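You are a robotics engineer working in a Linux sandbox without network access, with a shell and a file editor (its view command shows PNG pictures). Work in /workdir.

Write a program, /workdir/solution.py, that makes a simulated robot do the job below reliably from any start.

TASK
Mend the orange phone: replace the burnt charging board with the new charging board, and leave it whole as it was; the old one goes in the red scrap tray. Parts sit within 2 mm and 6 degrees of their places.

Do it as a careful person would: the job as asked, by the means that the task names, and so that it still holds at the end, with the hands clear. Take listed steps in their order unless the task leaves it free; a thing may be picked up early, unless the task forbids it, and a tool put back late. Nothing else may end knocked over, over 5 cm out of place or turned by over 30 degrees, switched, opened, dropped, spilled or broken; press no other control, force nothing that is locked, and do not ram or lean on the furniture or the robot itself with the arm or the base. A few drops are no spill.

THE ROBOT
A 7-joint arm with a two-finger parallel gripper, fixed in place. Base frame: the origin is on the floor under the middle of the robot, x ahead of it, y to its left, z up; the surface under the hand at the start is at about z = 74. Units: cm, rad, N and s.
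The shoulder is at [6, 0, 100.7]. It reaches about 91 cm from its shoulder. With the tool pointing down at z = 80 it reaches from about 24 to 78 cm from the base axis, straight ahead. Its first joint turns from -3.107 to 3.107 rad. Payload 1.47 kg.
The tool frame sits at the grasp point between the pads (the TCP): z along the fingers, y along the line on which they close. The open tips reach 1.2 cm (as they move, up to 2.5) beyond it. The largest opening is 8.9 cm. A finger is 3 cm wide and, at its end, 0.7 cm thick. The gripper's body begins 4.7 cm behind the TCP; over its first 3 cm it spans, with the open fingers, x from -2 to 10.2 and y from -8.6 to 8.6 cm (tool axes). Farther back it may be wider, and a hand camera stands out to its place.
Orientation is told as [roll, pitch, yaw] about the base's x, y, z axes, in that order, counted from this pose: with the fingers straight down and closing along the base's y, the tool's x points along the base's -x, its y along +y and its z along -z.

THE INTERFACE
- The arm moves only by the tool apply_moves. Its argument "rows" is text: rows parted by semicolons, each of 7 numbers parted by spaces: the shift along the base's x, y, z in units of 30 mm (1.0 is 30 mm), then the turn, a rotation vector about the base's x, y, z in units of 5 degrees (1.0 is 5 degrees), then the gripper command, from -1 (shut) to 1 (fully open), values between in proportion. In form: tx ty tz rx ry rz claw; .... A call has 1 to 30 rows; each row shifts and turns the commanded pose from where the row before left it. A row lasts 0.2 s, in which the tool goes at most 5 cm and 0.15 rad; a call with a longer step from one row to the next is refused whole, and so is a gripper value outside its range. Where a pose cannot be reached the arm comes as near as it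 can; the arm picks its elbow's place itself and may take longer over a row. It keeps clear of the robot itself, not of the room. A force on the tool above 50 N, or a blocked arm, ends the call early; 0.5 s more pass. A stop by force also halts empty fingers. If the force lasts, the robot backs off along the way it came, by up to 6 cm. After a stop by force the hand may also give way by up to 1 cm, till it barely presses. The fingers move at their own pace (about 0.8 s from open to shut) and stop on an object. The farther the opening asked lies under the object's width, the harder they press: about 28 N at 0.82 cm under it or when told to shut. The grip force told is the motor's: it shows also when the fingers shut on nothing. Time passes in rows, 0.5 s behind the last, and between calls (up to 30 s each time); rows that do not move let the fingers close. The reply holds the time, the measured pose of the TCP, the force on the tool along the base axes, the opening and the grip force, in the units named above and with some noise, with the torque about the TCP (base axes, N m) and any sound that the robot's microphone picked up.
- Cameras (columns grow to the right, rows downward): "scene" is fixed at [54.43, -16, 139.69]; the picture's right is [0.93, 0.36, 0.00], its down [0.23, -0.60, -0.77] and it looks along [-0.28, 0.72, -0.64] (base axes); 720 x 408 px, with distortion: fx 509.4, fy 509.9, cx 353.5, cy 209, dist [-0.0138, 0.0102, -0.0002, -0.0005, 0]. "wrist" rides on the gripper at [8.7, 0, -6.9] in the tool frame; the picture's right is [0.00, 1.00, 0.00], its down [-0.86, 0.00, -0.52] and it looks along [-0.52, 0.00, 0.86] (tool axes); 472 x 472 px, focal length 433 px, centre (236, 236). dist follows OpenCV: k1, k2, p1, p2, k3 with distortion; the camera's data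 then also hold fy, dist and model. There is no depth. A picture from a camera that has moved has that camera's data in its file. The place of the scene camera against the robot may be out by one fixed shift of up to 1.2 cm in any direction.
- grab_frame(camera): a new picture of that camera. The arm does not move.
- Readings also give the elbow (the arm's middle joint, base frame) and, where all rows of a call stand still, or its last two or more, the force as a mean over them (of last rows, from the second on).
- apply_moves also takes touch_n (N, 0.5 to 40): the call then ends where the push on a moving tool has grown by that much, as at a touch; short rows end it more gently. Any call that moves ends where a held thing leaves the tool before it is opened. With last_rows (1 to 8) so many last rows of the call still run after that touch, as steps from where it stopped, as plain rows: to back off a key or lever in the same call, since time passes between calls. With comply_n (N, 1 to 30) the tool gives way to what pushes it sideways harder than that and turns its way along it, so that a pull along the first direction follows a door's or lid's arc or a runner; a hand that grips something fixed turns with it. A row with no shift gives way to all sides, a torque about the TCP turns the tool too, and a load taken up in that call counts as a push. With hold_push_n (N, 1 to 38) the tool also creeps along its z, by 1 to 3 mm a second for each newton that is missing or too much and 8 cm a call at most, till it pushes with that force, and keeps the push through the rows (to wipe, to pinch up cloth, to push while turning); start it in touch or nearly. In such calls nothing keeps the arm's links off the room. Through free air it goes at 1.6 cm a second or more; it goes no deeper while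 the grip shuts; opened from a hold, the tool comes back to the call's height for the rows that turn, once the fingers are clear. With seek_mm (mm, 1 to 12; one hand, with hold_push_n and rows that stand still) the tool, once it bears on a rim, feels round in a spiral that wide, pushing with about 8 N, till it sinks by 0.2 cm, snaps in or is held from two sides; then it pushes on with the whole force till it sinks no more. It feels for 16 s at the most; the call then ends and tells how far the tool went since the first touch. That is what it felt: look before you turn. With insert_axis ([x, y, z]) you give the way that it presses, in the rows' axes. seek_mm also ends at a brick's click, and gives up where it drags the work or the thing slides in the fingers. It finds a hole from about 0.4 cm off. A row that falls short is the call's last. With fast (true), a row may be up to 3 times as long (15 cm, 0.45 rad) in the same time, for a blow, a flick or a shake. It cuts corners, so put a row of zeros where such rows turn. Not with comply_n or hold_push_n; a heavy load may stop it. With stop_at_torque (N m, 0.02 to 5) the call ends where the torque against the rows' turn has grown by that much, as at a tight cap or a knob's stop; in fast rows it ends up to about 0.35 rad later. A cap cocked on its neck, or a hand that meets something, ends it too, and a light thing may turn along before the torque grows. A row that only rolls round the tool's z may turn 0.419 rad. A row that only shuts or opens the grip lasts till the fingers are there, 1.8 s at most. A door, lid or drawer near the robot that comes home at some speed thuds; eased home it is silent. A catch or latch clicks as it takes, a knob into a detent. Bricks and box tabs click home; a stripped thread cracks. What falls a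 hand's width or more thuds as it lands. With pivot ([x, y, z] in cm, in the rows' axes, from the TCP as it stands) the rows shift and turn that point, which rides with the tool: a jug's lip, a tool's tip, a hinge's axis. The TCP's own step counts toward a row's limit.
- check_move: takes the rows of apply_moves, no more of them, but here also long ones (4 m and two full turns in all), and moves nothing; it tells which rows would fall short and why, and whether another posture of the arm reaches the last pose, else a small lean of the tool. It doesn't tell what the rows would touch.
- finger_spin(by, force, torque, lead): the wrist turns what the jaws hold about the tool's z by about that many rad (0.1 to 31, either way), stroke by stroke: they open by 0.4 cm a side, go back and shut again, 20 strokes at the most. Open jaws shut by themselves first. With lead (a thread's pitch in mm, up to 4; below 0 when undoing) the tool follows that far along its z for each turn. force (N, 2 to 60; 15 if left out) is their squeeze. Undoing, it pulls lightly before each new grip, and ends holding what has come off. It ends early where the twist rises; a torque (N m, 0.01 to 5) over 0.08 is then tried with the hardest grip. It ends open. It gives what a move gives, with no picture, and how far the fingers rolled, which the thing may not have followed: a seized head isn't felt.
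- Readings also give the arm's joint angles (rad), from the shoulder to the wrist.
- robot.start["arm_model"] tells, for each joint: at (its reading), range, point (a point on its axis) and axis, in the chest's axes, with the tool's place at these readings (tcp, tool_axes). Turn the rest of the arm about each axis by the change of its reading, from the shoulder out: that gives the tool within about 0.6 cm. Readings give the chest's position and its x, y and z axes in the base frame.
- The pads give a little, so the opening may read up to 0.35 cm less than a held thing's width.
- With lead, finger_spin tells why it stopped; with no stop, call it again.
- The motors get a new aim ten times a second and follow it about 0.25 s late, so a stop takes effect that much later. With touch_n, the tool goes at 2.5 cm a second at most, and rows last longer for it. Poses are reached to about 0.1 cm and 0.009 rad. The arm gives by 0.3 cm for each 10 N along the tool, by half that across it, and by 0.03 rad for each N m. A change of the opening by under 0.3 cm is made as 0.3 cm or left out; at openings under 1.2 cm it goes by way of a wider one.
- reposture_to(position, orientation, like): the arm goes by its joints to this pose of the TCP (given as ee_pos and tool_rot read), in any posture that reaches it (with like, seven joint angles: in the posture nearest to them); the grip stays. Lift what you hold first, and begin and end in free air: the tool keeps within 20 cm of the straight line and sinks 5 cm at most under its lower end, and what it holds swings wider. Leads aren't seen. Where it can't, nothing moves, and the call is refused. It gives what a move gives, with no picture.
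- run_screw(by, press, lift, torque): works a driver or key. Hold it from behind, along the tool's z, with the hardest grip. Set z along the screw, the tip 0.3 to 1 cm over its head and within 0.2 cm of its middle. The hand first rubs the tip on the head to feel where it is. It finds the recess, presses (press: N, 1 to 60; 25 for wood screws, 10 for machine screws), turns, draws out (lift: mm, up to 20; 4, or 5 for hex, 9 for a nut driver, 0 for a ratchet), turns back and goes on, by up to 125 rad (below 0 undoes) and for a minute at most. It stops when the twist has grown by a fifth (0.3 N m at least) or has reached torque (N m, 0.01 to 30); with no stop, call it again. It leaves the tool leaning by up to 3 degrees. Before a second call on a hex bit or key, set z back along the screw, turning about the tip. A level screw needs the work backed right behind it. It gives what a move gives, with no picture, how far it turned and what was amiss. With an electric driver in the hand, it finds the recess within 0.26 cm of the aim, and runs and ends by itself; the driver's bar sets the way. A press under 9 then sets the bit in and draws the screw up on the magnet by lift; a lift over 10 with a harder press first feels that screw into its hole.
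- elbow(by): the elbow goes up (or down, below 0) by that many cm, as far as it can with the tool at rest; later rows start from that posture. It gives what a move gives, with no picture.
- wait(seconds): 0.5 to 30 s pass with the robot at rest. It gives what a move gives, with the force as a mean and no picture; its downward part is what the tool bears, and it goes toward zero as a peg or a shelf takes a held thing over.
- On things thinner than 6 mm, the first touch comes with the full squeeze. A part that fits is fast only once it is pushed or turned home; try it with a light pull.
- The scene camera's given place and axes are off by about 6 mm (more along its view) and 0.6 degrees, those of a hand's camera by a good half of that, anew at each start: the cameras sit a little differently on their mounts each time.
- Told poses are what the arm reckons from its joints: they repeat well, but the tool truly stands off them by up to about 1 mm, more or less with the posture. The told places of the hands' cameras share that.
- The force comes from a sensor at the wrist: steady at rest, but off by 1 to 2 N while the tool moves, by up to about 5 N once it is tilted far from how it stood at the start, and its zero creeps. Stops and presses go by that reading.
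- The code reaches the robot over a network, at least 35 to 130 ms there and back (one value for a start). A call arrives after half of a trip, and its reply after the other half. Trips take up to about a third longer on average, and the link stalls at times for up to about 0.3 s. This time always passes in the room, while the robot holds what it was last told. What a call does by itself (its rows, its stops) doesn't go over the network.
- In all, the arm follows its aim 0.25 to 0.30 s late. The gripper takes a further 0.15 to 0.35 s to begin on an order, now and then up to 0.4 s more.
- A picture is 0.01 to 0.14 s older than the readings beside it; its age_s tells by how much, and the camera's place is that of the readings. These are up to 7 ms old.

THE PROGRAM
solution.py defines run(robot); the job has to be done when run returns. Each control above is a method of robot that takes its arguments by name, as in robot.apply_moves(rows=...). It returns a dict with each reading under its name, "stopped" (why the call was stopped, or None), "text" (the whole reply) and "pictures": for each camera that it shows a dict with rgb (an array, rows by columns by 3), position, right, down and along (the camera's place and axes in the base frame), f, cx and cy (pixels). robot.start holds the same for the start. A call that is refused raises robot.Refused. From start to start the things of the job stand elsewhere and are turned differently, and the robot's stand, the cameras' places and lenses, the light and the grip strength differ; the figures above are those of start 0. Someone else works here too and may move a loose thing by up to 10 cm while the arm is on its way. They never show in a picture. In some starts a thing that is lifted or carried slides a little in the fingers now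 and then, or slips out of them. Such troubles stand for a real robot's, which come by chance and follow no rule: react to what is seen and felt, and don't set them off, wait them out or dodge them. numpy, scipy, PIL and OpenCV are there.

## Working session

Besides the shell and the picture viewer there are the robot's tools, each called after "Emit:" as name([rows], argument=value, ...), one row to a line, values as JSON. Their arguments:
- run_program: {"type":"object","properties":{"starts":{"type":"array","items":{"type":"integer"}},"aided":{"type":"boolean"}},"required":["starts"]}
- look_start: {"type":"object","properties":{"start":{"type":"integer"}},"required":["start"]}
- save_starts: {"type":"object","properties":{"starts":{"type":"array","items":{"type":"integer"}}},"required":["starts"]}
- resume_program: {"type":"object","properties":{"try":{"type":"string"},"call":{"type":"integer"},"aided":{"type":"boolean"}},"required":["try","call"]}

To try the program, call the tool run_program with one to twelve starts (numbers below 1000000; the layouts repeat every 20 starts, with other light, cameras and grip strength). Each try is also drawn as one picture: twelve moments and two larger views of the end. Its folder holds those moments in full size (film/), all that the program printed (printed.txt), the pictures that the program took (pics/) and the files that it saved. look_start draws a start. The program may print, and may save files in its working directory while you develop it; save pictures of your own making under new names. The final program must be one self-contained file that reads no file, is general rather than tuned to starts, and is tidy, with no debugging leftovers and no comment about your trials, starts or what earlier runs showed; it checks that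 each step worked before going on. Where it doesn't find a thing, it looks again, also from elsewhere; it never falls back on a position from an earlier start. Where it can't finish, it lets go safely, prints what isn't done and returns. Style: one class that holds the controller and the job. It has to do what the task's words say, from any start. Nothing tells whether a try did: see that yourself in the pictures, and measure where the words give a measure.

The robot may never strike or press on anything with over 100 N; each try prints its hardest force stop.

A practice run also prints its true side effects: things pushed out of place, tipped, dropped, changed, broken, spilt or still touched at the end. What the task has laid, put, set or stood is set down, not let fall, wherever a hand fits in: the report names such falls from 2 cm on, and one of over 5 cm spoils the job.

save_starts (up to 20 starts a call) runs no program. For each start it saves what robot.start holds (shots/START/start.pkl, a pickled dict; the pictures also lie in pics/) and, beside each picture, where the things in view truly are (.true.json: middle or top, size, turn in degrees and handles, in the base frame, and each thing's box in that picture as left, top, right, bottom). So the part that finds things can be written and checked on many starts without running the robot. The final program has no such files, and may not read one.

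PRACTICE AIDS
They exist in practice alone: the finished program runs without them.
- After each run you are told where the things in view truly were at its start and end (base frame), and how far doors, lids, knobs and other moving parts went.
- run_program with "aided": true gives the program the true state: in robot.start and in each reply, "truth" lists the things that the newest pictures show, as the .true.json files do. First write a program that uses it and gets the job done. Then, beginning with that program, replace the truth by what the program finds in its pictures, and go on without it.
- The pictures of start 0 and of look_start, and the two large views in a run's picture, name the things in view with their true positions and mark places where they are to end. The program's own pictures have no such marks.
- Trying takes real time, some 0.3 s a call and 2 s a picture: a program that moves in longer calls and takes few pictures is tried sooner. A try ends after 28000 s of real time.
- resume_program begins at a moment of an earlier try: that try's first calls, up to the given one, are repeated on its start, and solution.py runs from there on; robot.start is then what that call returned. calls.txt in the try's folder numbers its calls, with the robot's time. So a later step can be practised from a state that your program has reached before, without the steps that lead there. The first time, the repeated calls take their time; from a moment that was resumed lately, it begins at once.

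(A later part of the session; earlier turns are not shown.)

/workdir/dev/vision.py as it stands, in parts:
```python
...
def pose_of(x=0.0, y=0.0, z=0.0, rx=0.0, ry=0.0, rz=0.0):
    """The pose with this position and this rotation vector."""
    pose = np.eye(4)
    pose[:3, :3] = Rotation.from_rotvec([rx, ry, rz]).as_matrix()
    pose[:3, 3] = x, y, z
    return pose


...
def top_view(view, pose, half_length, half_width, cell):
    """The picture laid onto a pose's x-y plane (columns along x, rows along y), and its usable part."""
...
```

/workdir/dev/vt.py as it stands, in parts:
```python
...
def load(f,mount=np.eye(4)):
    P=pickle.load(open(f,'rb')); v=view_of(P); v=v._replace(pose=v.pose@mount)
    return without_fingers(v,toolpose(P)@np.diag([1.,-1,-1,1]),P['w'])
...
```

```bash
cd /workdir && cat > dev/fs.py <<'E'
from vt import *
ims=[]
for r in sorted(glob.glob('runs/018_*')):
    fs=[(f,pickle.load(open(f,'rb'))) for f in sorted(glob.glob(r+'/p*.pkl'))]
    f,P=[x for x in fs if x[1]['who'].startswith('free_spot')][1]
    v=load(f,P['mount']); image,clear=top_view(v,P['jig']@pose_of(-8,10),17,20,0.25)
    colour=np.log(image+10); change=colour-np.median(colour[clear],axis=0); shade=change.mean(2)
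    chroma=np.linalg.norm(change-shade[...,None],axis=2); g=np.hypot(*np.gradient(cv2.GaussianBlur(shade,(0,0),0.7)))
    col=[image[...,::-1]*(0.6+0.4*clear[...,None]),np.dstack([chroma/0.15*128]*3),np.dstack([(g>0.1)*255,(g>0.06)*255,(g>0.04)*255])]
    ims.append(np.vstack(col))
cv2.imwrite('pics/a.png',cv2.resize(np.clip(np.hstack(ims),0,255).astype(np.uint8),None,fx=2,fy=2,interpolation=0))
E
python3 dev/fs.py
```

```text
(no output)
```

View /workdir/pics/a.png

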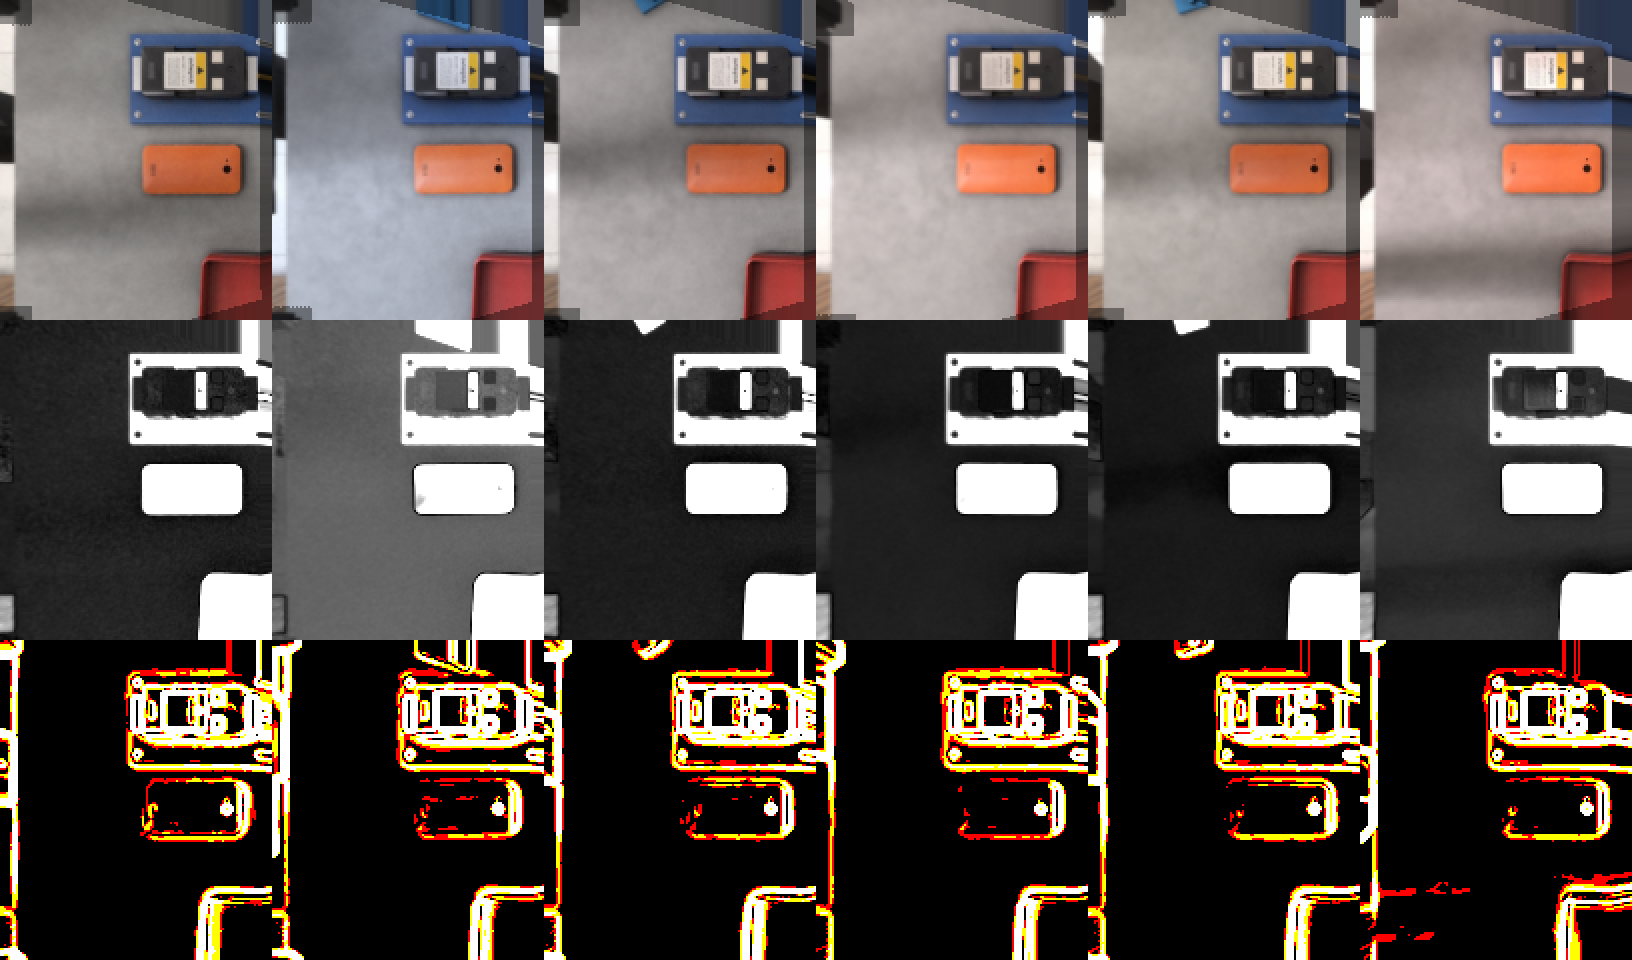

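```bash
cd /workdir && ls && ls dev && cat dev/vision.py
```

```text
dev
pics
runs
shots
solution.py
start0
base.py
build.sh
bundle.py
c7.npy
cal7.py
debug.py
e1.py
e10.py
e11.py
e12.py
e2.py
e3.py
e4.py
e5.py
e6.py
e7.py
e8.py
e9.py
fs.py
geo.py
job.py
m7.npy
mont.py
ov.py
rect1.py
vision.py
vt.py
vt2.py
vt3.py
"""Mends the orange phone: swaps its burnt charging board for the new one.

The phone is opened from the top down (back cover, inner frame with the battery in it,
loudspeaker, burnt board) and built up again in the leaflet's order. Things are found by
fitting their coloured edges to pictures. Units: cm, rad, N. A pose is a 4 x 4 matrix; a
thing's own frame has its origin in the middle of its underside, x towards the phone's top
end and z up.
"""
from collections import namedtuple

import cv2
import numpy as np
from scipy.spatial.transform import Rotation

# ---------------------------------------------------------------- geometry


def pose_of(x=0.0, y=0.0, z=0.0, rx=0.0, ry=0.0, rz=0.0):
    """The pose with this position and this rotation vector."""
    pose = np.eye(4)
    pose[:3, :3] = Rotation.from_rotvec([rx, ry, rz]).as_matrix()
    pose[:3, 3] = x, y, z
    return pose


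def vector_of(pose):
    """The position and the rotation vector of a pose, as six numbers."""
    return np.r_[pose[:3, 3], Rotation.from_matrix(pose[:3, :3]).as_rotvec()]


def offset(origin, pose):
    """Where a pose lies as seen from another, as six numbers."""
    return vector_of(np.linalg.inv(origin) @ pose)


def place(pose, points):
    """Points of a pose's own frame, told in the outer frame."""
    return np.asarray(points, float) @ pose[:3, :3].T + pose[:3, 3]


def yaw_of(pose):
    return np.arctan2(pose[1, 0], pose[0, 0])


def tilt_of(pose):
    return np.arccos(min(1.0, abs(pose[2, 2])))


def level(pose, z=None):
    """The pose without its tilt, and at height z if that is given."""
    return pose_of(pose[0, 3], pose[1, 3], pose[2, 3] if z is None else z, rz=yaw_of(pose))


def wrap(angle):
    return (angle + np.pi) % (2 * np.pi) - np.pi


def tip_reach(opening):
    """How far the fingertips stand beyond the TCP; the fingers swing on 5.5 cm links."""
    return np.sqrt(5.5 ** 2 - (opening / 2 - 0.89) ** 2) - 2.99


# ---------------------------------------------------------------- what things look like

# A tint is the way in which the colour (r, g, b) changes from outside a shape to inside it.
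LIGHT = np.array([0.33, 0.33, 0.33])
ORANGE = np.array([0.8, -0.3, -0.5])
RED = np.array([1.0, -0.6, -0.4])
YELLOW = np.array([0.5, 0.3, -0.8])
GREEN = np.array([-0.6, 1.3, -0.7])
BLUE = np.array([-0.9, 0.0, 0.9])

Edges = namedtuple("Edges", "points normals walls tints")
Thing = namedtuple("Thing", "name length width height tint edges")


def patch(tint, x, y, z, length, width, corner=0.0, wall=0.0, step=0.2):
    """Edge points round a level rectangle with round corners, and the wall below its rim."""
    points, normals = [], []
    half = np.array([length, width]) / 2 - corner
    for quarter in range(4):
        angle = quarter * np.pi / 2
        out = np.array([np.cos(angle), np.sin(angle)])
        along = np.array([-out[1], out[0]])
        depth, span = abs(out @ half), abs(along @ half)
        count = int(round(2 * span / step))
        for share in (np.arange(count) + 0.5) / max(count, 1):
            points.append(out * (depth + corner) + along * span * (2 * share - 1))
            normals.append(out)
        count = max(2, int(round(corner * np.pi / 2 / step))) if corner else 0
        for share in (np.arange(count) + 0.5) / max(count, 1):
            normal = out * np.cos(share * np.pi / 2) + along * np.sin(share * np.pi / 2)
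            points.append(out * depth + along * span + corner * normal)
            normals.append(normal)
    count = len(points)
    return Edges(np.c_[np.array(points) + (x, y), np.full(count, z)], np.c_[normals, np.zeros(count)],
                 np.full(count, wall), np.tile(tint, (count, 1)))


def disc(tint, x, y, z, diameter, step=0.15):
    return patch(tint, x, y, z, diameter, diameter, corner=diameter / 2, step=step)


def thing(name, length, width, height, *shapes):
    edges = Edges(*(np.concatenate(field) for field in zip(*shapes)))
    return Thing(name, length, width, height, edges.tints[0], edges)


PIN_Y = (-1.6, 1.6)
JIG = thing(
    "jig", 16.8, 10.8, 0.8,
    patch(BLUE, 0, 0, 0.77, 16.8, 10.8, corner=0.1, wall=0.74, step=0.6),
    *(disc(-BLUE, x, y, 0.84, 0.82) for x in (-7.4, 7.4) for y in (-4.4, 4.4)))
COVER = thing(
    "back cover", 11.9, 5.9, 1.08,
    patch(ORANGE, 0, 0, 1.04, 11.9, 5.9, corner=0.85, wall=1.0, step=0.35),
    disc(-ORANGE, 4.33, 0, 1.08, 0.98), disc(-ORANGE, 4.33, -1.1, 1.08, 0.3))
FRAME = thing(
    "inner frame", 11.6, 5.6, 0.93,
    patch(-LIGHT, 0, 0, 0.9, 11.6, 5.6, corner=0.7, wall=0.88, step=0.6),
    *(patch(LIGHT, 2.8, y, 0.94, 1.2, 1.3, step=0.25) for y in (-1.5, 1.5)),
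    patch(LIGHT, -0.8, 0, 0.93, 4.75, 4.15, step=0.5), patch(YELLOW, 0.97, 0, 0.93, 1.1, 4.0, step=0.3))
SPEAKER = thing(
    "loudspeaker", 1.56, 4.2, 0.36,
    patch(-LIGHT, 0, 0, 0.36, 1.56, 4.2, wall=0.36), patch(LIGHT, 0, 0, 0.36, 1.22, 1.8, step=0.15),
    *(disc(-LIGHT, 0, y, 0.36, 0.38, step=0.1) for y in PIN_Y))
BOARD = thing(
    "new charging board", 1.7, 4.6, 0.32,
    patch(GREEN, 0, 0, 0.32, 1.7, 4.6, wall=0.32, step=0.25), patch(LIGHT, -0.425, 0, 0.33, 0.85, 1.0, step=0.15),
    patch(YELLOW + LIGHT, 0.5, -0.82, 0.32, 0.4, 0.73, step=0.15), patch(-GREEN, 0.34, 0.78, 0.33, 0.48, 0.52),
    *(disc(YELLOW + LIGHT, 0, y, 0.32, 0.6) for y in PIN_Y), *(disc(-LIGHT, 0, y, 0.32, 0.32) for y in PIN_Y))
BURNT = thing(
    "burnt charging board", 1.7, 4.6, 0.32,
    patch(-LIGHT, 0, 0, 0.32, 1.7, 4.6, wall=0.32), patch(YELLOW + LIGHT, 0.5, -0.82, 0.32, 0.4, 0.73, step=0.15),
    *(disc(YELLOW + LIGHT, 0, y, 0.32, 0.6) for y in PIN_Y), *(disc(-LIGHT, 0, y, 0.32, 0.32) for y in PIN_Y))
TRAY = thing("scrap tray", 8.0, 11.0, 2.5, patch(RED, 0, 0, 2.45, 7.87, 10.87, corner=0.7, wall=2.35, step=0.4))

PHONE = thing("phone in its jig", 16.8, 10.8, 3.63, COVER.edges._replace(points=COVER.edges.points + (0, 0, 2.55)),
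              JIG.edges)

# ---------------------------------------------------------------- pictures

View = namedtuple("View", "image pose focal centre dist clear")
Fit = namedtuple("Fit", "pose quality shown")


def view_of(picture):
    """A picture with its camera's pose and lens; 'clear' marks the pixels that may be used."""
    pose = np.eye(4)
    pose[:3, :3] = Rotation.from_matrix(np.c_[picture["right"], picture["down"], picture["along"]]).as_matrix()
    pose[:3, 3] = picture["position"]
    image = cv2.GaussianBlur(np.asarray(picture["rgb"], np.float32), (0, 0), 0.7)
    return View(image, pose, np.array([picture["f"], picture.get("fy", picture["f"])]),
                np.array([picture["cx"], picture["cy"]]) - 0.5, np.array(picture.get("dist", np.zeros(5))),
                np.ones(image.shape[:2], np.float32))


def project(view, points):
    """The pixels at which points of the base frame show."""
    local = (points - view.pose[:3, 3]) @ view.pose[:3, :3]
    flat = local[..., :2] / np.maximum(local[..., 2:], 0.1)
    radius = np.minimum((flat ** 2).sum(-1, keepdims=True), 1.0)
    return flat * (1 + view.dist[0] * radius + view.dist[1] * radius ** 2) * view.focal + view.centre


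def sample(image, pixels, border=cv2.BORDER_CONSTANT):
    return cv2.remap(image, np.clip(pixels, -1e4, 1e4).astype(np.float32), None, cv2.INTER_LINEAR, borderMode=border)


def top_view(view, pose, half_length, half_width, cell):
    """The picture laid onto a pose's x-y plane (columns along x, rows along y), and its usable part."""
    x, y = np.meshgrid(np.arange(-half_length, half_length, cell), np.arange(-half_width, half_width, cell))
    pixels = project(view, place(pose, np.dstack([x, y, np.zeros_like(x)])))
    pixel_size = np.linalg.norm(view.pose[:3, 3] - pose[:3, 3]) / view.focal[0]
    image = cv2.GaussianBlur(view.image, (0, 0), max(0.3, 0.4 * cell / pixel_size))
    return sample(image, pixels, cv2.BORDER_REPLICATE), sample(view.clear, pixels) > 0.99


def blobs(view, tint, height, count=6):
    """The middles of the picture's largest patches of a tint, as points at a height."""
    share = view.image @ tint / (view.image.mean(2) + 20)
    _, _, stats, centres = cv2.connectedComponentsWithStats(((share > 0.45) * view.clear).astype(np.uint8))
    largest = 1 + np.argsort(-stats[1:, cv2.CC_STAT_AREA])[:count]
    rays = np.c_[(centres[largest] - view.centre) / view.focal, np.ones(len(largest))] @ view.pose[:3, :3].T
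    return [view.pose[:3, 3] + ray * (height - view.pose[2, 3]) / ray[2] for ray in rays if ray[2] < -0.1]


def candidates(item, view, spot, radius, count=6):
    """Level poses near a spot (x, y and the height it lies on) whose edges suit the picture best."""
    size = max(item.length, item.width)
    cell = size / 45
    plane = pose_of(spot[0], spot[1], spot[2] + item.height)
    half = radius + size / 2
    image, clear = top_view(view, plane, half, half, cell)
    image = cv2.GaussianBlur(image, (0, 0), 0.8)
    brightness = image.mean(2) + 20
    tints, tint_of = np.unique(item.edges.tints, axis=0, return_inverse=True)
    margin = int(0.6 * size / cell) + 2
    fields = []
    for tint in tints:
        signal = (image @ tint).astype(np.float32)
        slope = np.dstack([cv2.Sobel(signal, -1, 1, 0), cv2.Sobel(signal, -1, 0, 1)]) / (-8 * brightness[..., None])
        slope *= (clear / (np.linalg.norm(slope, axis=2) + 0.03))[..., None]
        fields.append(np.pad(slope.astype(np.float32), ((margin, margin), (margin, margin), (0, 0))))
    eye = view.pose[:3, 3] - spot
    rows, columns = clear.shape
    scores = []
    yaws = np.radians(np.arange(0, 360, 5))
    for yaw in yaws:
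        turn = pose_of(rz=yaw)
        points, normals = place(turn, item.edges.points), place(turn, item.edges.normals)
        points[:, 2] -= item.edges.walls * (((eye - points) * normals).sum(1) > 0)
        rays = eye - points
        cells = (points + rays * (item.height - points[:, 2:]) / rays[:, 2:])[:, :2] / cell
        cells = np.clip(np.round(cells).astype(int) + margin, 0, 2 * margin)
        score = np.zeros((rows, columns), np.float32)
        for (column, row), normal, index in zip(cells, normals.astype(np.float32), tint_of.ravel()):
            window = fields[index][row:row + rows, column:column + columns]
            score += window[..., 0] * normal[0] + window[..., 1] * normal[1]
        scores.append(score)
    scores = np.array(scores)
    found = []
    for _ in range(count):
        turn, row, column = np.unravel_index(np.argmax(scores), scores.shape)
        found.append(pose_of(spot[0] - half + column * cell, spot[1] - half + row * cell, spot[2], rz=yaws[turn]))
        near = (turn + np.arange(-5, 6)) % len(yaws)
        scores[near, max(row - 10, 0):row + 11, max(column - 10, 0):column + 11] = -np.inf
    return found


def match_edges(item, view, pose, reach):
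    """Looks for each edge point across its edge, up to reach pixels away.

    Gives the points (in the thing's frame), the pixels found, the edge normals in the picture,
    which points were found, and which are in sight at all.
    """
    edges = item.edges
    eye = place(np.linalg.inv(pose), view.pose[:3, 3])
    facing = ((eye - edges.points) * edges.normals).sum(1) > 0
    points = edges.points - np.outer(edges.walls * facing, [0, 0, 1])
    pixels = project(view, place(pose, points))
    along = project(view, place(pose, points + 0.01 * np.cross([0, 0, 1], edges.normals))) - pixels
    along /= np.linalg.norm(along, axis=1, keepdims=True) + 1e-9
    across = along[:, ::-1] * (1, -1)
    outward = project(view, place(pose, points + 0.01 * edges.normals)) - pixels
    across *= np.sign((across * outward).sum(1, keepdims=True))
    steps = np.arange(-reach - 1.5, reach + 1.6, 0.5)
    line = pixels[:, None] + steps[None, :, None] * across[:, None]
    colours = sum(sample(view.image, line + side * along[:, None], cv2.BORDER_REPLICATE) for side in (-1, 0, 1)) / 3
    signal = (colours * edges.tints[:, None]).sum(2)
    slope = (signal[:, :-4] - signal[:, 4:]) / (colours.mean((1, 2))[:, None] + 20)
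    steps = steps[2:-2]
    peaks = (slope[:, 1:-1] >= slope[:, :-2]) & (slope[:, 1:-1] >= slope[:, 2:])
    best = 1 + np.argmax(peaks * slope[:, 1:-1] * (1 - 0.6 * (steps[1:-1] / reach) ** 2), axis=1)
    index = np.arange(len(points))
    before, strength, after = slope[index, best - 1], slope[index, best], slope[index, best + 1]
    shift = steps[best] + 0.25 * np.clip((before - after) / np.minimum(before - 2 * strength + after, -1e-6), -1, 1)
    in_sight = sample(view.clear, pixels[None])[0] > 0.99
    found = in_sight & peaks[index, best - 1] & (strength > 0.06)
    return points, pixels + shift[:, None] * across, across, found, in_sight


def fit(item, views, guess, slack, mount_slack=None, reaches=(8, 5, 3, 2, 2)):
    """Refines a thing's pose in one or more views.

    slack tells how far it may lie from the guess (three shifts and three turns in its own
    frame). With mount_slack the camera's error on its mount is fitted too, and returned.
    """
    spread = np.r_[slack, np.full(6, 1e-9) if mount_slack is None else mount_slack]
    free = np.flatnonzero(spread > 1e-6)
    state = np.zeros(12)

    def scene(values):
        mount = pose_of(*values[6:])
        return guess @ pose_of(*values[:6]), [view._replace(pose=view.pose @ mount) for view in views]

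    def misses(values, matches):
        pose, seen = scene(values)
        return np.concatenate([((project(view, place(pose, points)) - pixels) * across).sum(1)
                               for view, (points, pixels, across, _, _) in zip(seen, matches)])

    for reach in reaches:
        pose, seen = scene(state)
        matches = [match_edges(item, view, pose, reach) for view in seen]
        found, in_sight = (np.concatenate([match[k] for match in matches]) for k in (3, 4))
        miss = misses(state, matches)
        slopes = np.array([(misses(state + 1e-4 * np.eye(12)[k], matches) - miss) / 1e-4 for k in free]).T
        change = np.zeros(len(free))
        for _ in range(5):
            weights = found / (1 + ((miss + slopes @ change) / (0.3 * reach)) ** 2)
            prior = 4.0 / spread[free] ** 2
            change = -np.linalg.solve(slopes.T * weights @ slopes + np.diag(prior),
                                      slopes.T * weights @ miss + prior * state[free])
        state[free] += change
        miss = miss + slopes @ change
    distance = np.mean([np.linalg.norm(view.pose[:3, 3] - guess[:3, 3]) for view in views])
    tolerance = np.clip(0.01 * min(item.length, item.width) * views[0].focal[0] / distance, 1.0, 1.8)
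    quality = (found & (np.abs(miss) < tolerance)).sum() / max(in_sight.sum(), 0.35 * len(in_sight))
    result = Fit(scene(state)[0], quality, in_sight.mean())
    return result if mount_slack is None else (result, pose_of(*state[6:]))


def without(view, pose, xs, ys, zs):
    """The view without the pixels that a box covers."""
    corners = place(pose, [(x, y, z) for x in xs for y in ys for z in zs])
    clear = view.clear.copy()
    cv2.fillConvexPoly(clear, cv2.convexHull(project(view, corners).astype(np.int32)), 0)
    return view._replace(clear=clear)


def without_fingers(view, hand, opening):
    tip = -tip_reach(opening)
    for side in (-1, 1):
        for thickness, end in ((0.85, tip - 0.05), (1.6, tip + 1.8)):
            ys = side * (opening / 2 + np.array([-0.08, thickness]))
            view = without(view, hand, (-1.6, 1.6), ys, (end, tip + 6))
    return view
```

```bash
cd /workdir && cat dev/job.py
```

```text
# ---------------------------------------------------------------- the job

# Where a part sits in the jig's frame, the opening that it is approached with, and the
# height of the fingertips over its underside in the grip.
Handling = namedtuple("Handling", "seat opening bite")
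HANDLING = {
    COVER.name: Handling(pose_of(0, 0, 2.55), 7.5, 0.15),
    FRAME.name: Handling(pose_of(0, 0, 2.55), 7.0, 0.13),
    SPEAKER.name: Handling(pose_of(-4.6, 0, 2.97), 5.2, -0.08),
    BURNT.name: Handling(pose_of(-4.6, 0, 2.65), 5.4, -0.06),
    BOARD.name: Handling(pose_of(-4.6, 0, 2.65), 5.4, -0.06),
}
PIN_TOP = 3.3
REST_TOP = 1.1
TRAY_FLOOR = 0.4
CARRY_HEIGHT = 4.1
WIDE = 8.9
FLAT = (1, 1, 0.02, 0, 0, 0.2)
LOOSE = (1, 1, 1, 0.3, 0.3, 0.2)
MOUNT_SLACK = (0.5, 0.5, 0.5, 0.01, 0.01, 0.01)
GOOD = 0.5


def raised(pose, height):
    return pose_of(z=height) @ pose


class Trouble(Exception):
    """A step can't be finished."""


class Slipped(Exception):
    """The part is no longer in the fingers."""


class PhoneMender:
    def __init__(self, robot):
        self.robot = robot
        self.reading = robot.start
        self.aim = self.hand()
        self.opening = min(WIDE, self.reading["grip_width"])
        self.mount = np.eye(4)
        self.table = 74.0
        self.jig = None
        self.places = {}
        self.held = None
        self.grip = None

    # ------------------------------------------------------------ arm

    def hand(self):
        pose = pose_of(*self.reading["ee_pos"])
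        pose[:3, :3] = Rotation.from_euler("xyz", self.reading["tool_rot"]).as_matrix() * (-1, -1, 1)
        return pose

    def wrist_angle(self, goal):
        """The last joint's angle at a pose, not yet brought into one turn."""
        swing = wrap(np.arctan2(goal[1, 3], goal[0, 3]) - np.arctan2(self.aim[1, 3], self.aim[0, 3]))
        return self.reading["joint angles"][6] + swing - wrap(yaw_of(goal) - yaw_of(self.aim))

    def path_to(self, goal, step):
        start = self.aim
        wrist = self.wrist_angle(goal)
        turn = wrap(yaw_of(goal) - yaw_of(start)) + wrist - wrap(wrist)
        lean = offset(level(start), start)[3:], offset(level(goal), goal)[3:]
        shift = goal[:3, 3] - start[:3, 3]
        swing = abs(turn) + np.linalg.norm(lean[1] - lean[0])
        count = int(np.ceil(max(np.linalg.norm(shift) / step, swing / 0.13, 1)))
        return [pose_of(*(start[:3, 3] + share * shift), rz=yaw_of(start) + share * turn)
                @ pose_of(0, 0, 0, *(lean[0] + share * (lean[1] - lean[0])))
                for share in np.arange(1, count + 1) / count]

    def follow(self, path, touch=None):
        """Runs through poses, a row for each. Tells whether the move was stopped."""
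        for first in range(0, len(path), 30):
            poses = [self.aim] + path[first:first + 30]
            rows = []
            for before, after in zip(poses, poses[1:]):
                turn = Rotation.from_matrix(after[:3, :3] @ before[:3, :3].T).as_rotvec(degrees=True)
                row = (*(after[:3, 3] - before[:3, 3]) / 3, *turn / 5, 2 * self.opening / WIDE - 1)
                rows.append(" ".join(f"{value:.5f}" for value in row))
            self.reading = self.robot.apply_moves(rows=";".join(rows), **({"touch_n": touch} if touch else {}))
            self.aim = poses[-1]
            if self.reading["stopped"]:
                self.aim = self.nearest_on(poses)
            if self.held and self.reading["grip_width"] < self.held.width - 0.3:
                raise Slipped
            if self.reading["stopped"]:
                return True
        return False

    def nearest_on(self, poses):
        hand = self.hand()
        steps = [before @ pose_of(*share * offset(before, after))
                 for before, after in zip(poses, poses[1:]) for share in np.linspace(0, 1, 11)]
        return min(steps, key=lambda pose: np.linalg.norm(offset(pose, hand) * (1, 1, 1, 10, 10, 10)))

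    def move(self, goal, step=3.0, touch=None):
        return self.follow(self.path_to(goal, step), touch)

    def set_fingers(self, opening):
        self.opening = opening
        self.follow([self.aim])

    def travel(self, goal):
        """Goes to a pose, no lower on the way across than the phone's top allows."""
        below = -self.grip[2, 3] if self.held else tip_reach(0)
        height = self.table + CARRY_HEIGHT + below
        if np.linalg.norm(goal[:2, 3] - self.aim[:2, 3]) > 0.5 or abs(offset(self.aim, goal)[5]) > 0.1:
            corners = [raised(pose, max(0, height - pose[2, 3])) for pose in (self.aim, goal)]
        else:
            corners = []
        for corner in corners + [goal]:
            if np.abs(offset(self.aim, corner)).max() > 1e-3 and self.move(corner):
                raise Trouble("the arm was stopped on its way: " + self.reading["stopped"])

    def settle(self, goal, sideways=0.03, height=0.1):
        """Comes down on a pose again and again until the joints' play leaves the hand right on it."""
        self.travel(goal)
        limits = np.array([sideways, sideways, height, 0.009, 0.009, 0.009])
        for _ in range(12):
            miss = offset(self.hand(), goal)
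            if (np.abs(miss) <= limits).all() or self.reading["contact_force"][2] > 2:
                break
            gain = np.where(np.abs(miss) > (0.15, 0.15, 0.15, 0.012, 0.012, 0.012), 0.8, 0.4)
            better = self.aim @ pose_of(*gain * miss)
            self.follow([raised(better, 0.3), better])
        self.aim = goal

    def lower(self, depth, touch=3.0):
        """Lowers the hand by a depth, slowly at the end. Tells whether it touched on the way."""
        goal = raised(self.aim, -depth)
        if depth > 1.3 and self.move(raised(goal, 0.9), step=0.3, touch=touch + 2):
            return True
        return self.move(goal, step=0.1, touch=touch)

    def tips_height(self):
        return self.reading["ee_pos"][2] - tip_reach(self.reading["grip_width"])

    # ------------------------------------------------------------ eyes

    def look(self):
        view = view_of(self.robot.grab_frame(camera="wrist")["pictures"]["wrist"])
        view = view._replace(pose=view.pose @ self.mount)
        return without_fingers(view, self.hand(), self.reading["grip_width"])

    def look_from(self, pose):
        self.travel(pose)
        return self.look()

    def best_fit(self, item, view, spots, radius, slack=FLAT):
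        fits = [fit(item, [view], guess, slack) for spot in spots for guess in candidates(item, view, spot, radius)]
        return max(fits, key=lambda found: found.quality, default=Fit(None, 0, 0))

    def spot_phone(self, view):
        best = Fit(None, 0, 0)
        for spot in blobs(view, ORANGE, self.table + PHONE.height):
            if np.hypot(*spot[:2]) < 85:
                cover = self.best_fit(COVER, view, [spot - (0, 0, COVER.height)], 4)
                found = fit(PHONE, [view], level(cover.pose, self.table), (0.5, 0.5, 0.5, 0, 0, 0.05))
                best = max(best, found, key=lambda found: found.quality)
        return best

    def survey(self):
        found = self.spot_phone(view_of(self.robot.start["pictures"]["scene"]))
        if found.quality < GOOD:
            raise Trouble("no phone")
        jig = level(found.pose, self.table)
        self.opening = WIDE
        high = max(self.aim[2, 3], self.table + 31)
        self.travel(raised(self.aim, high - self.aim[2, 3]))
        self.travel(level(jig @ pose_of(-2), high))
        found = self.spot_phone(self.look_from(jig @ pose_of(0, 0, 22)))
        if found.quality < GOOD:
            raise Trouble("no phone")
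        jig = level(found.pose, self.table)
        views = [self.look_from(jig @ pose_of(x, y, z, rz=yaw))
                 for x, y, z, yaw in ((1, 0, 21, 0), (0, 2, 15, 1.3), (0, -2, 15, -1.3), (0, 0, 11, 0))]
        self.opening = 3.5
        self.travel(jig @ pose_of(z=PHONE.height + tip_reach(3.5) + 1.5))
        if not self.lower(2.5, touch=2):
            raise Trouble("the phone isn't where it was seen")
        self.table = self.tips_height() - PHONE.height
        self.travel(raised(self.aim, 1.5))
        self.set_fingers(WIDE)
        found, self.mount = fit(PHONE, views, level(jig, self.table), (1, 1, 0.02, 0, 0, 0.1), MOUNT_SLACK,
                                reaches=(24, 16, 10, 6, 4, 2, 2))
        if found.quality < GOOD:
            raise Trouble("the phone can't be measured")
        self.jig = level(found.pose, self.table)
        for part in (COVER, FRAME, SPEAKER, BURNT):
            self.places[part.name] = self.seat(part)

    def seat(self, part):
        return self.jig @ HANDLING[part.name].seat

    def sightings(self, item):
        """Where a thing may be: where it was last, then whatever looks like it from further up."""
        last = self.places.get(item.name)
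        if last is not None:
            yield last
        else:
            last = self.jig @ (pose_of(2, 24) if item is TRAY else pose_of(-4, -13, REST_TOP))
        heights = {round(last[2, 3], 1), round(self.table, 1)}
        for x, y, z, yaw in ((2, 0, 19, 0), (-6, 8, 20, 0), (-6, -8, 20, 0), (0, 2, 19, 1.5), (0, -2, 19, -1.5)):
            over = pose_of(last[0, 3], last[1, 3], self.table, rz=yaw_of(self.jig)) @ pose_of(x, y, z, rz=yaw)
            view = self.look_from(over)
            middle = place(over, (-4, 0, 0))
            found = self.best_fit(item, view, [np.r_[middle[:2], height] for height in heights], 14, (1, 1, 1, 0, 0, 0.2))
            if found.quality >= 0.4:
                yield found.pose

    def measure(self, item, guess):
        over = raised(self.facing(level(guess)), item.height + 7.5)
        views = [self.look_from(over)]
        found = fit(item, views, guess, (1, 1, 0.5, 0, 0, 0.2))
        levels = [self.table + height for height in (0, TRAY_FLOOR, REST_TOP)]
        if item is not TRAY:
            levels.append(self.seat(item)[2, 3])
        height = min(levels, key=lambda height: abs(height - found.pose[2, 3]))
        if abs(height - found.pose[2, 3]) < 0.25:
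            found = fit(item, views, level(found.pose, height), FLAT)
            if found.quality >= GOOD:
                return found.pose
        if found.quality < 0.3:
            return None
        views += [self.look_from(over @ pose_of(-1, 0, 1, rz=yaw)) for yaw in (-0.7, 0.7)]
        found = fit(item, views, found.pose, LOOSE, reaches=(12, 8, 5, 3, 2, 2))
        return found.pose if found.quality >= GOOD else None

    def locate(self, item):
        for guess in self.sightings(item):
            pose = self.measure(item, guess)
            if pose is not None:
                self.places[item.name] = pose
                return pose
        raise Trouble(f"the {item.name} can't be found")

    def facing(self, pose):
        """The pose, or the same turned half round where the wrist or the leaflet asks for that."""
        def awkwardness(option):
            camera = offset(self.jig, option @ pose_of(10.2))
            return max(0, abs(wrap(self.wrist_angle(option))) - 2.85) * 100 + max(0, camera[0] - 12.5)
        return min((pose, pose @ pose_of(rz=np.pi)), key=awkwardness)

    def free_spot(self, part):
        """The nearest bare piece of table beside the jig with room for the part and the fingers."""
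        cell, centre = 0.25, self.jig @ pose_of(-6, 10)
        view = self.look_from(self.jig @ pose_of(0, 11, 27))
        image, clear = top_view(view, centre, 14, 18, cell)
        colour = np.log(image + 10)
        change = colour - np.median(colour[clear], axis=0)
        shade = change.mean(2)
        taken = ~clear | (np.linalg.norm(change - shade[..., None], axis=2) > 0.15) | (np.abs(shade) > 0.8)
        room = np.ones((int((HANDLING[part.name].opening + 3) / cell), int((max(part.length, 3) + 2) / cell)), np.uint8)
        rows, columns = np.nonzero(cv2.dilate(taken.astype(np.uint8), room, borderValue=1) == 0)
        spots = np.c_[columns * cell - 14 - 6, rows * cell - 18 + 10]
        spots = spots[spots[:, 0] <= -1]
        if not len(spots):
            raise Trouble(f"there is no room to lay down the {part.name}")
        seat = HANDLING[part.name].seat[:2, 3]
        return self.jig @ pose_of(*spots[np.argmin(np.linalg.norm(spots - seat, axis=1))])

    def check_grip(self):
        """Measures how the held part lies in the hand."""
        view = self.look()
        found = fit(self.held, [view], self.hand() @ self.grip, (0.3, 0.1, 0.02, 0, 0, 0.02), reaches=(12, 8, 5, 3, 2, 2))
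        self.grip = np.linalg.inv(self.hand()) @ found.pose
        return found

    # ------------------------------------------------------------ handling

    def pick(self, part, pose=None):
        handling = HANDLING[part.name]
        bite = handling.bite
        reach = tip_reach(part.width)
        for _ in range(4):
            lying = self.locate(part) if pose is None else pose
            on_ribs = part.height < 0.6 and abs(lying[2, 3] - self.table - REST_TOP) < 0.1
            grasp = raised(self.facing(level(lying)), bite - 0.12 * on_ribs + reach)
            self.opening = handling.opening
            depth = part.height - bite + 0.3
            self.settle(raised(grasp, depth), 0.1)
            if pose is None:
                found = fit(part, [self.look()], lying, FLAT)
                if found.quality < 0.35 or np.linalg.norm(offset(lying, found.pose)[:2]) > 0.3:
                    self.travel(raised(self.aim, 3))
                    self.opening = WIDE
                    continue
            if self.lower(depth):
                grasp = raised(grasp, self.tips_height() - 0.06 + reach - grasp[2, 3])
            self.settle(grasp, 0.08, 0.05)
            self.set_fingers(part.width - 0.9)
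            width = self.reading["grip_width"]
            if abs(width - part.width) < 0.15:
                self.held = part
                self.grip = np.linalg.inv(self.hand()) @ lying
                self.check_grip()
                self.lift()
                self.check_grip()
                return
            bite += 0.08 if width > part.width else -0.08
            self.release()
        raise Trouble(f"the {part.name} can't be gripped")

    def lift(self):
        rise = self.table + CARRY_HEIGHT - (self.aim @ self.grip)[2, 3]
        self.move(raised(self.aim, max(rise, 0.5)), step=0.3)
        for _ in range(4):
            if self.reading["contact_force"][2] > -6:
                return
            self.move(raised(self.aim, 0.25))
        raise Trouble(f"the {self.held.name} doesn't come off")

    def release(self):
        part, self.held = self.held, None
        self.set_fingers(HANDLING[part.name].opening if part else self.reading["grip_width"] + 1.0)
        self.move(raised(self.aim, max(1.0, self.table + CARRY_HEIGHT + 2.5 - self.aim[2, 3])), step=1.0)
        self.opening = WIDE

    def set_down(self, pose):
        part = self.held
        goal = pose @ np.linalg.inv(self.grip)
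        height = self.table + CARRY_HEIGHT - pose[2, 3]
        self.travel(raised(goal, height))
        if not self.lower(height + 0.4):
            raise Trouble(f"nothing bears the {part.name}")
        self.places[part.name] = level(self.hand() @ self.grip, pose[2, 3])
        self.release()

    def persist(self, part, action):
        for _ in range(5):
            try:
                return action()
            except Slipped:
                self.places[part.name] = level(self.hand() @ self.grip, self.table)
                self.release()
        raise Trouble(f"the {part.name} keeps slipping")

    def take_out(self, part):
        spot = self.free_spot(part)

        def action():
            self.pick(part)
            self.set_down(spot)
        self.persist(part, action)

    def scrap(self):
        def action():
            tray = self.facing(level(self.locate(TRAY), self.table))
            self.pick(BURNT)
            self.travel(raised(tray @ np.linalg.inv(self.grip), CARRY_HEIGHT))
            view = without(self.look(), self.hand() @ self.grip, (-1, 1), (-2.4, 2.4), (0, 0.4))
            found = fit(TRAY, [view], tray, FLAT)
            self.set_down(raised(tray, TRAY_FLOOR))
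        self.persist(BURNT, action)

    def put_on_pins(self, part):
        seat = self.seat(part)
        hover = self.table + PIN_TOP + 0.3 - seat[2, 3]

        def action():
            self.pick(part)
            for x, y in ((0, 0), (0.12, 0), (-0.12, 0), (0, 0.12), (0, -0.12), (0.24, 0), (-0.24, 0)):
                self.travel(raised(seat @ np.linalg.inv(self.grip), hover))
                self.check_grip()
                self.settle(raised(level(seat @ pose_of(x, y) @ np.linalg.inv(self.grip)), hover))
                self.lower(hover + 0.15, touch=2)
                if (self.hand() @ self.grip)[2, 3] < self.table + PIN_TOP - 0.17:
                    break
            self.places[part.name] = seat
            self.release()
        self.persist(part, action)
        self.locate(part)

    def clip_on(self, part):
        seat = self.seat(part)
        hover = 1.3

        def action():
            self.pick(part)
            self.travel(raised(seat @ np.linalg.inv(self.grip), hover))
            self.check_grip()
            self.settle(raised(level(seat @ np.linalg.inv(self.grip)), hover))
            self.lower(hover + 0.2, touch=5)
            resting = self.aim
            for _ in range(20):
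                force = np.array(self.reading["contact_force"])
                if "snap" in str(self.reading.get("heard")) or force[2] > 40:
                    break
                self.move(pose_of(*(0.04 * force[:2]), -0.15) @ self.aim)
            self.move(raised(resting, -0.1))
            self.places[part.name] = seat
            self.release()
        self.persist(part, action)
        self.locate(part)

    def mend(self):
        self.survey()
        for part in (COVER, FRAME, SPEAKER):
            self.take_out(part)
        self.scrap()
        for part in (BOARD, SPEAKER):
            self.put_on_pins(part)
        for part in (FRAME, COVER):
            self.clip_on(part)


def run(robot):
    PhoneMender(robot).mend()
```

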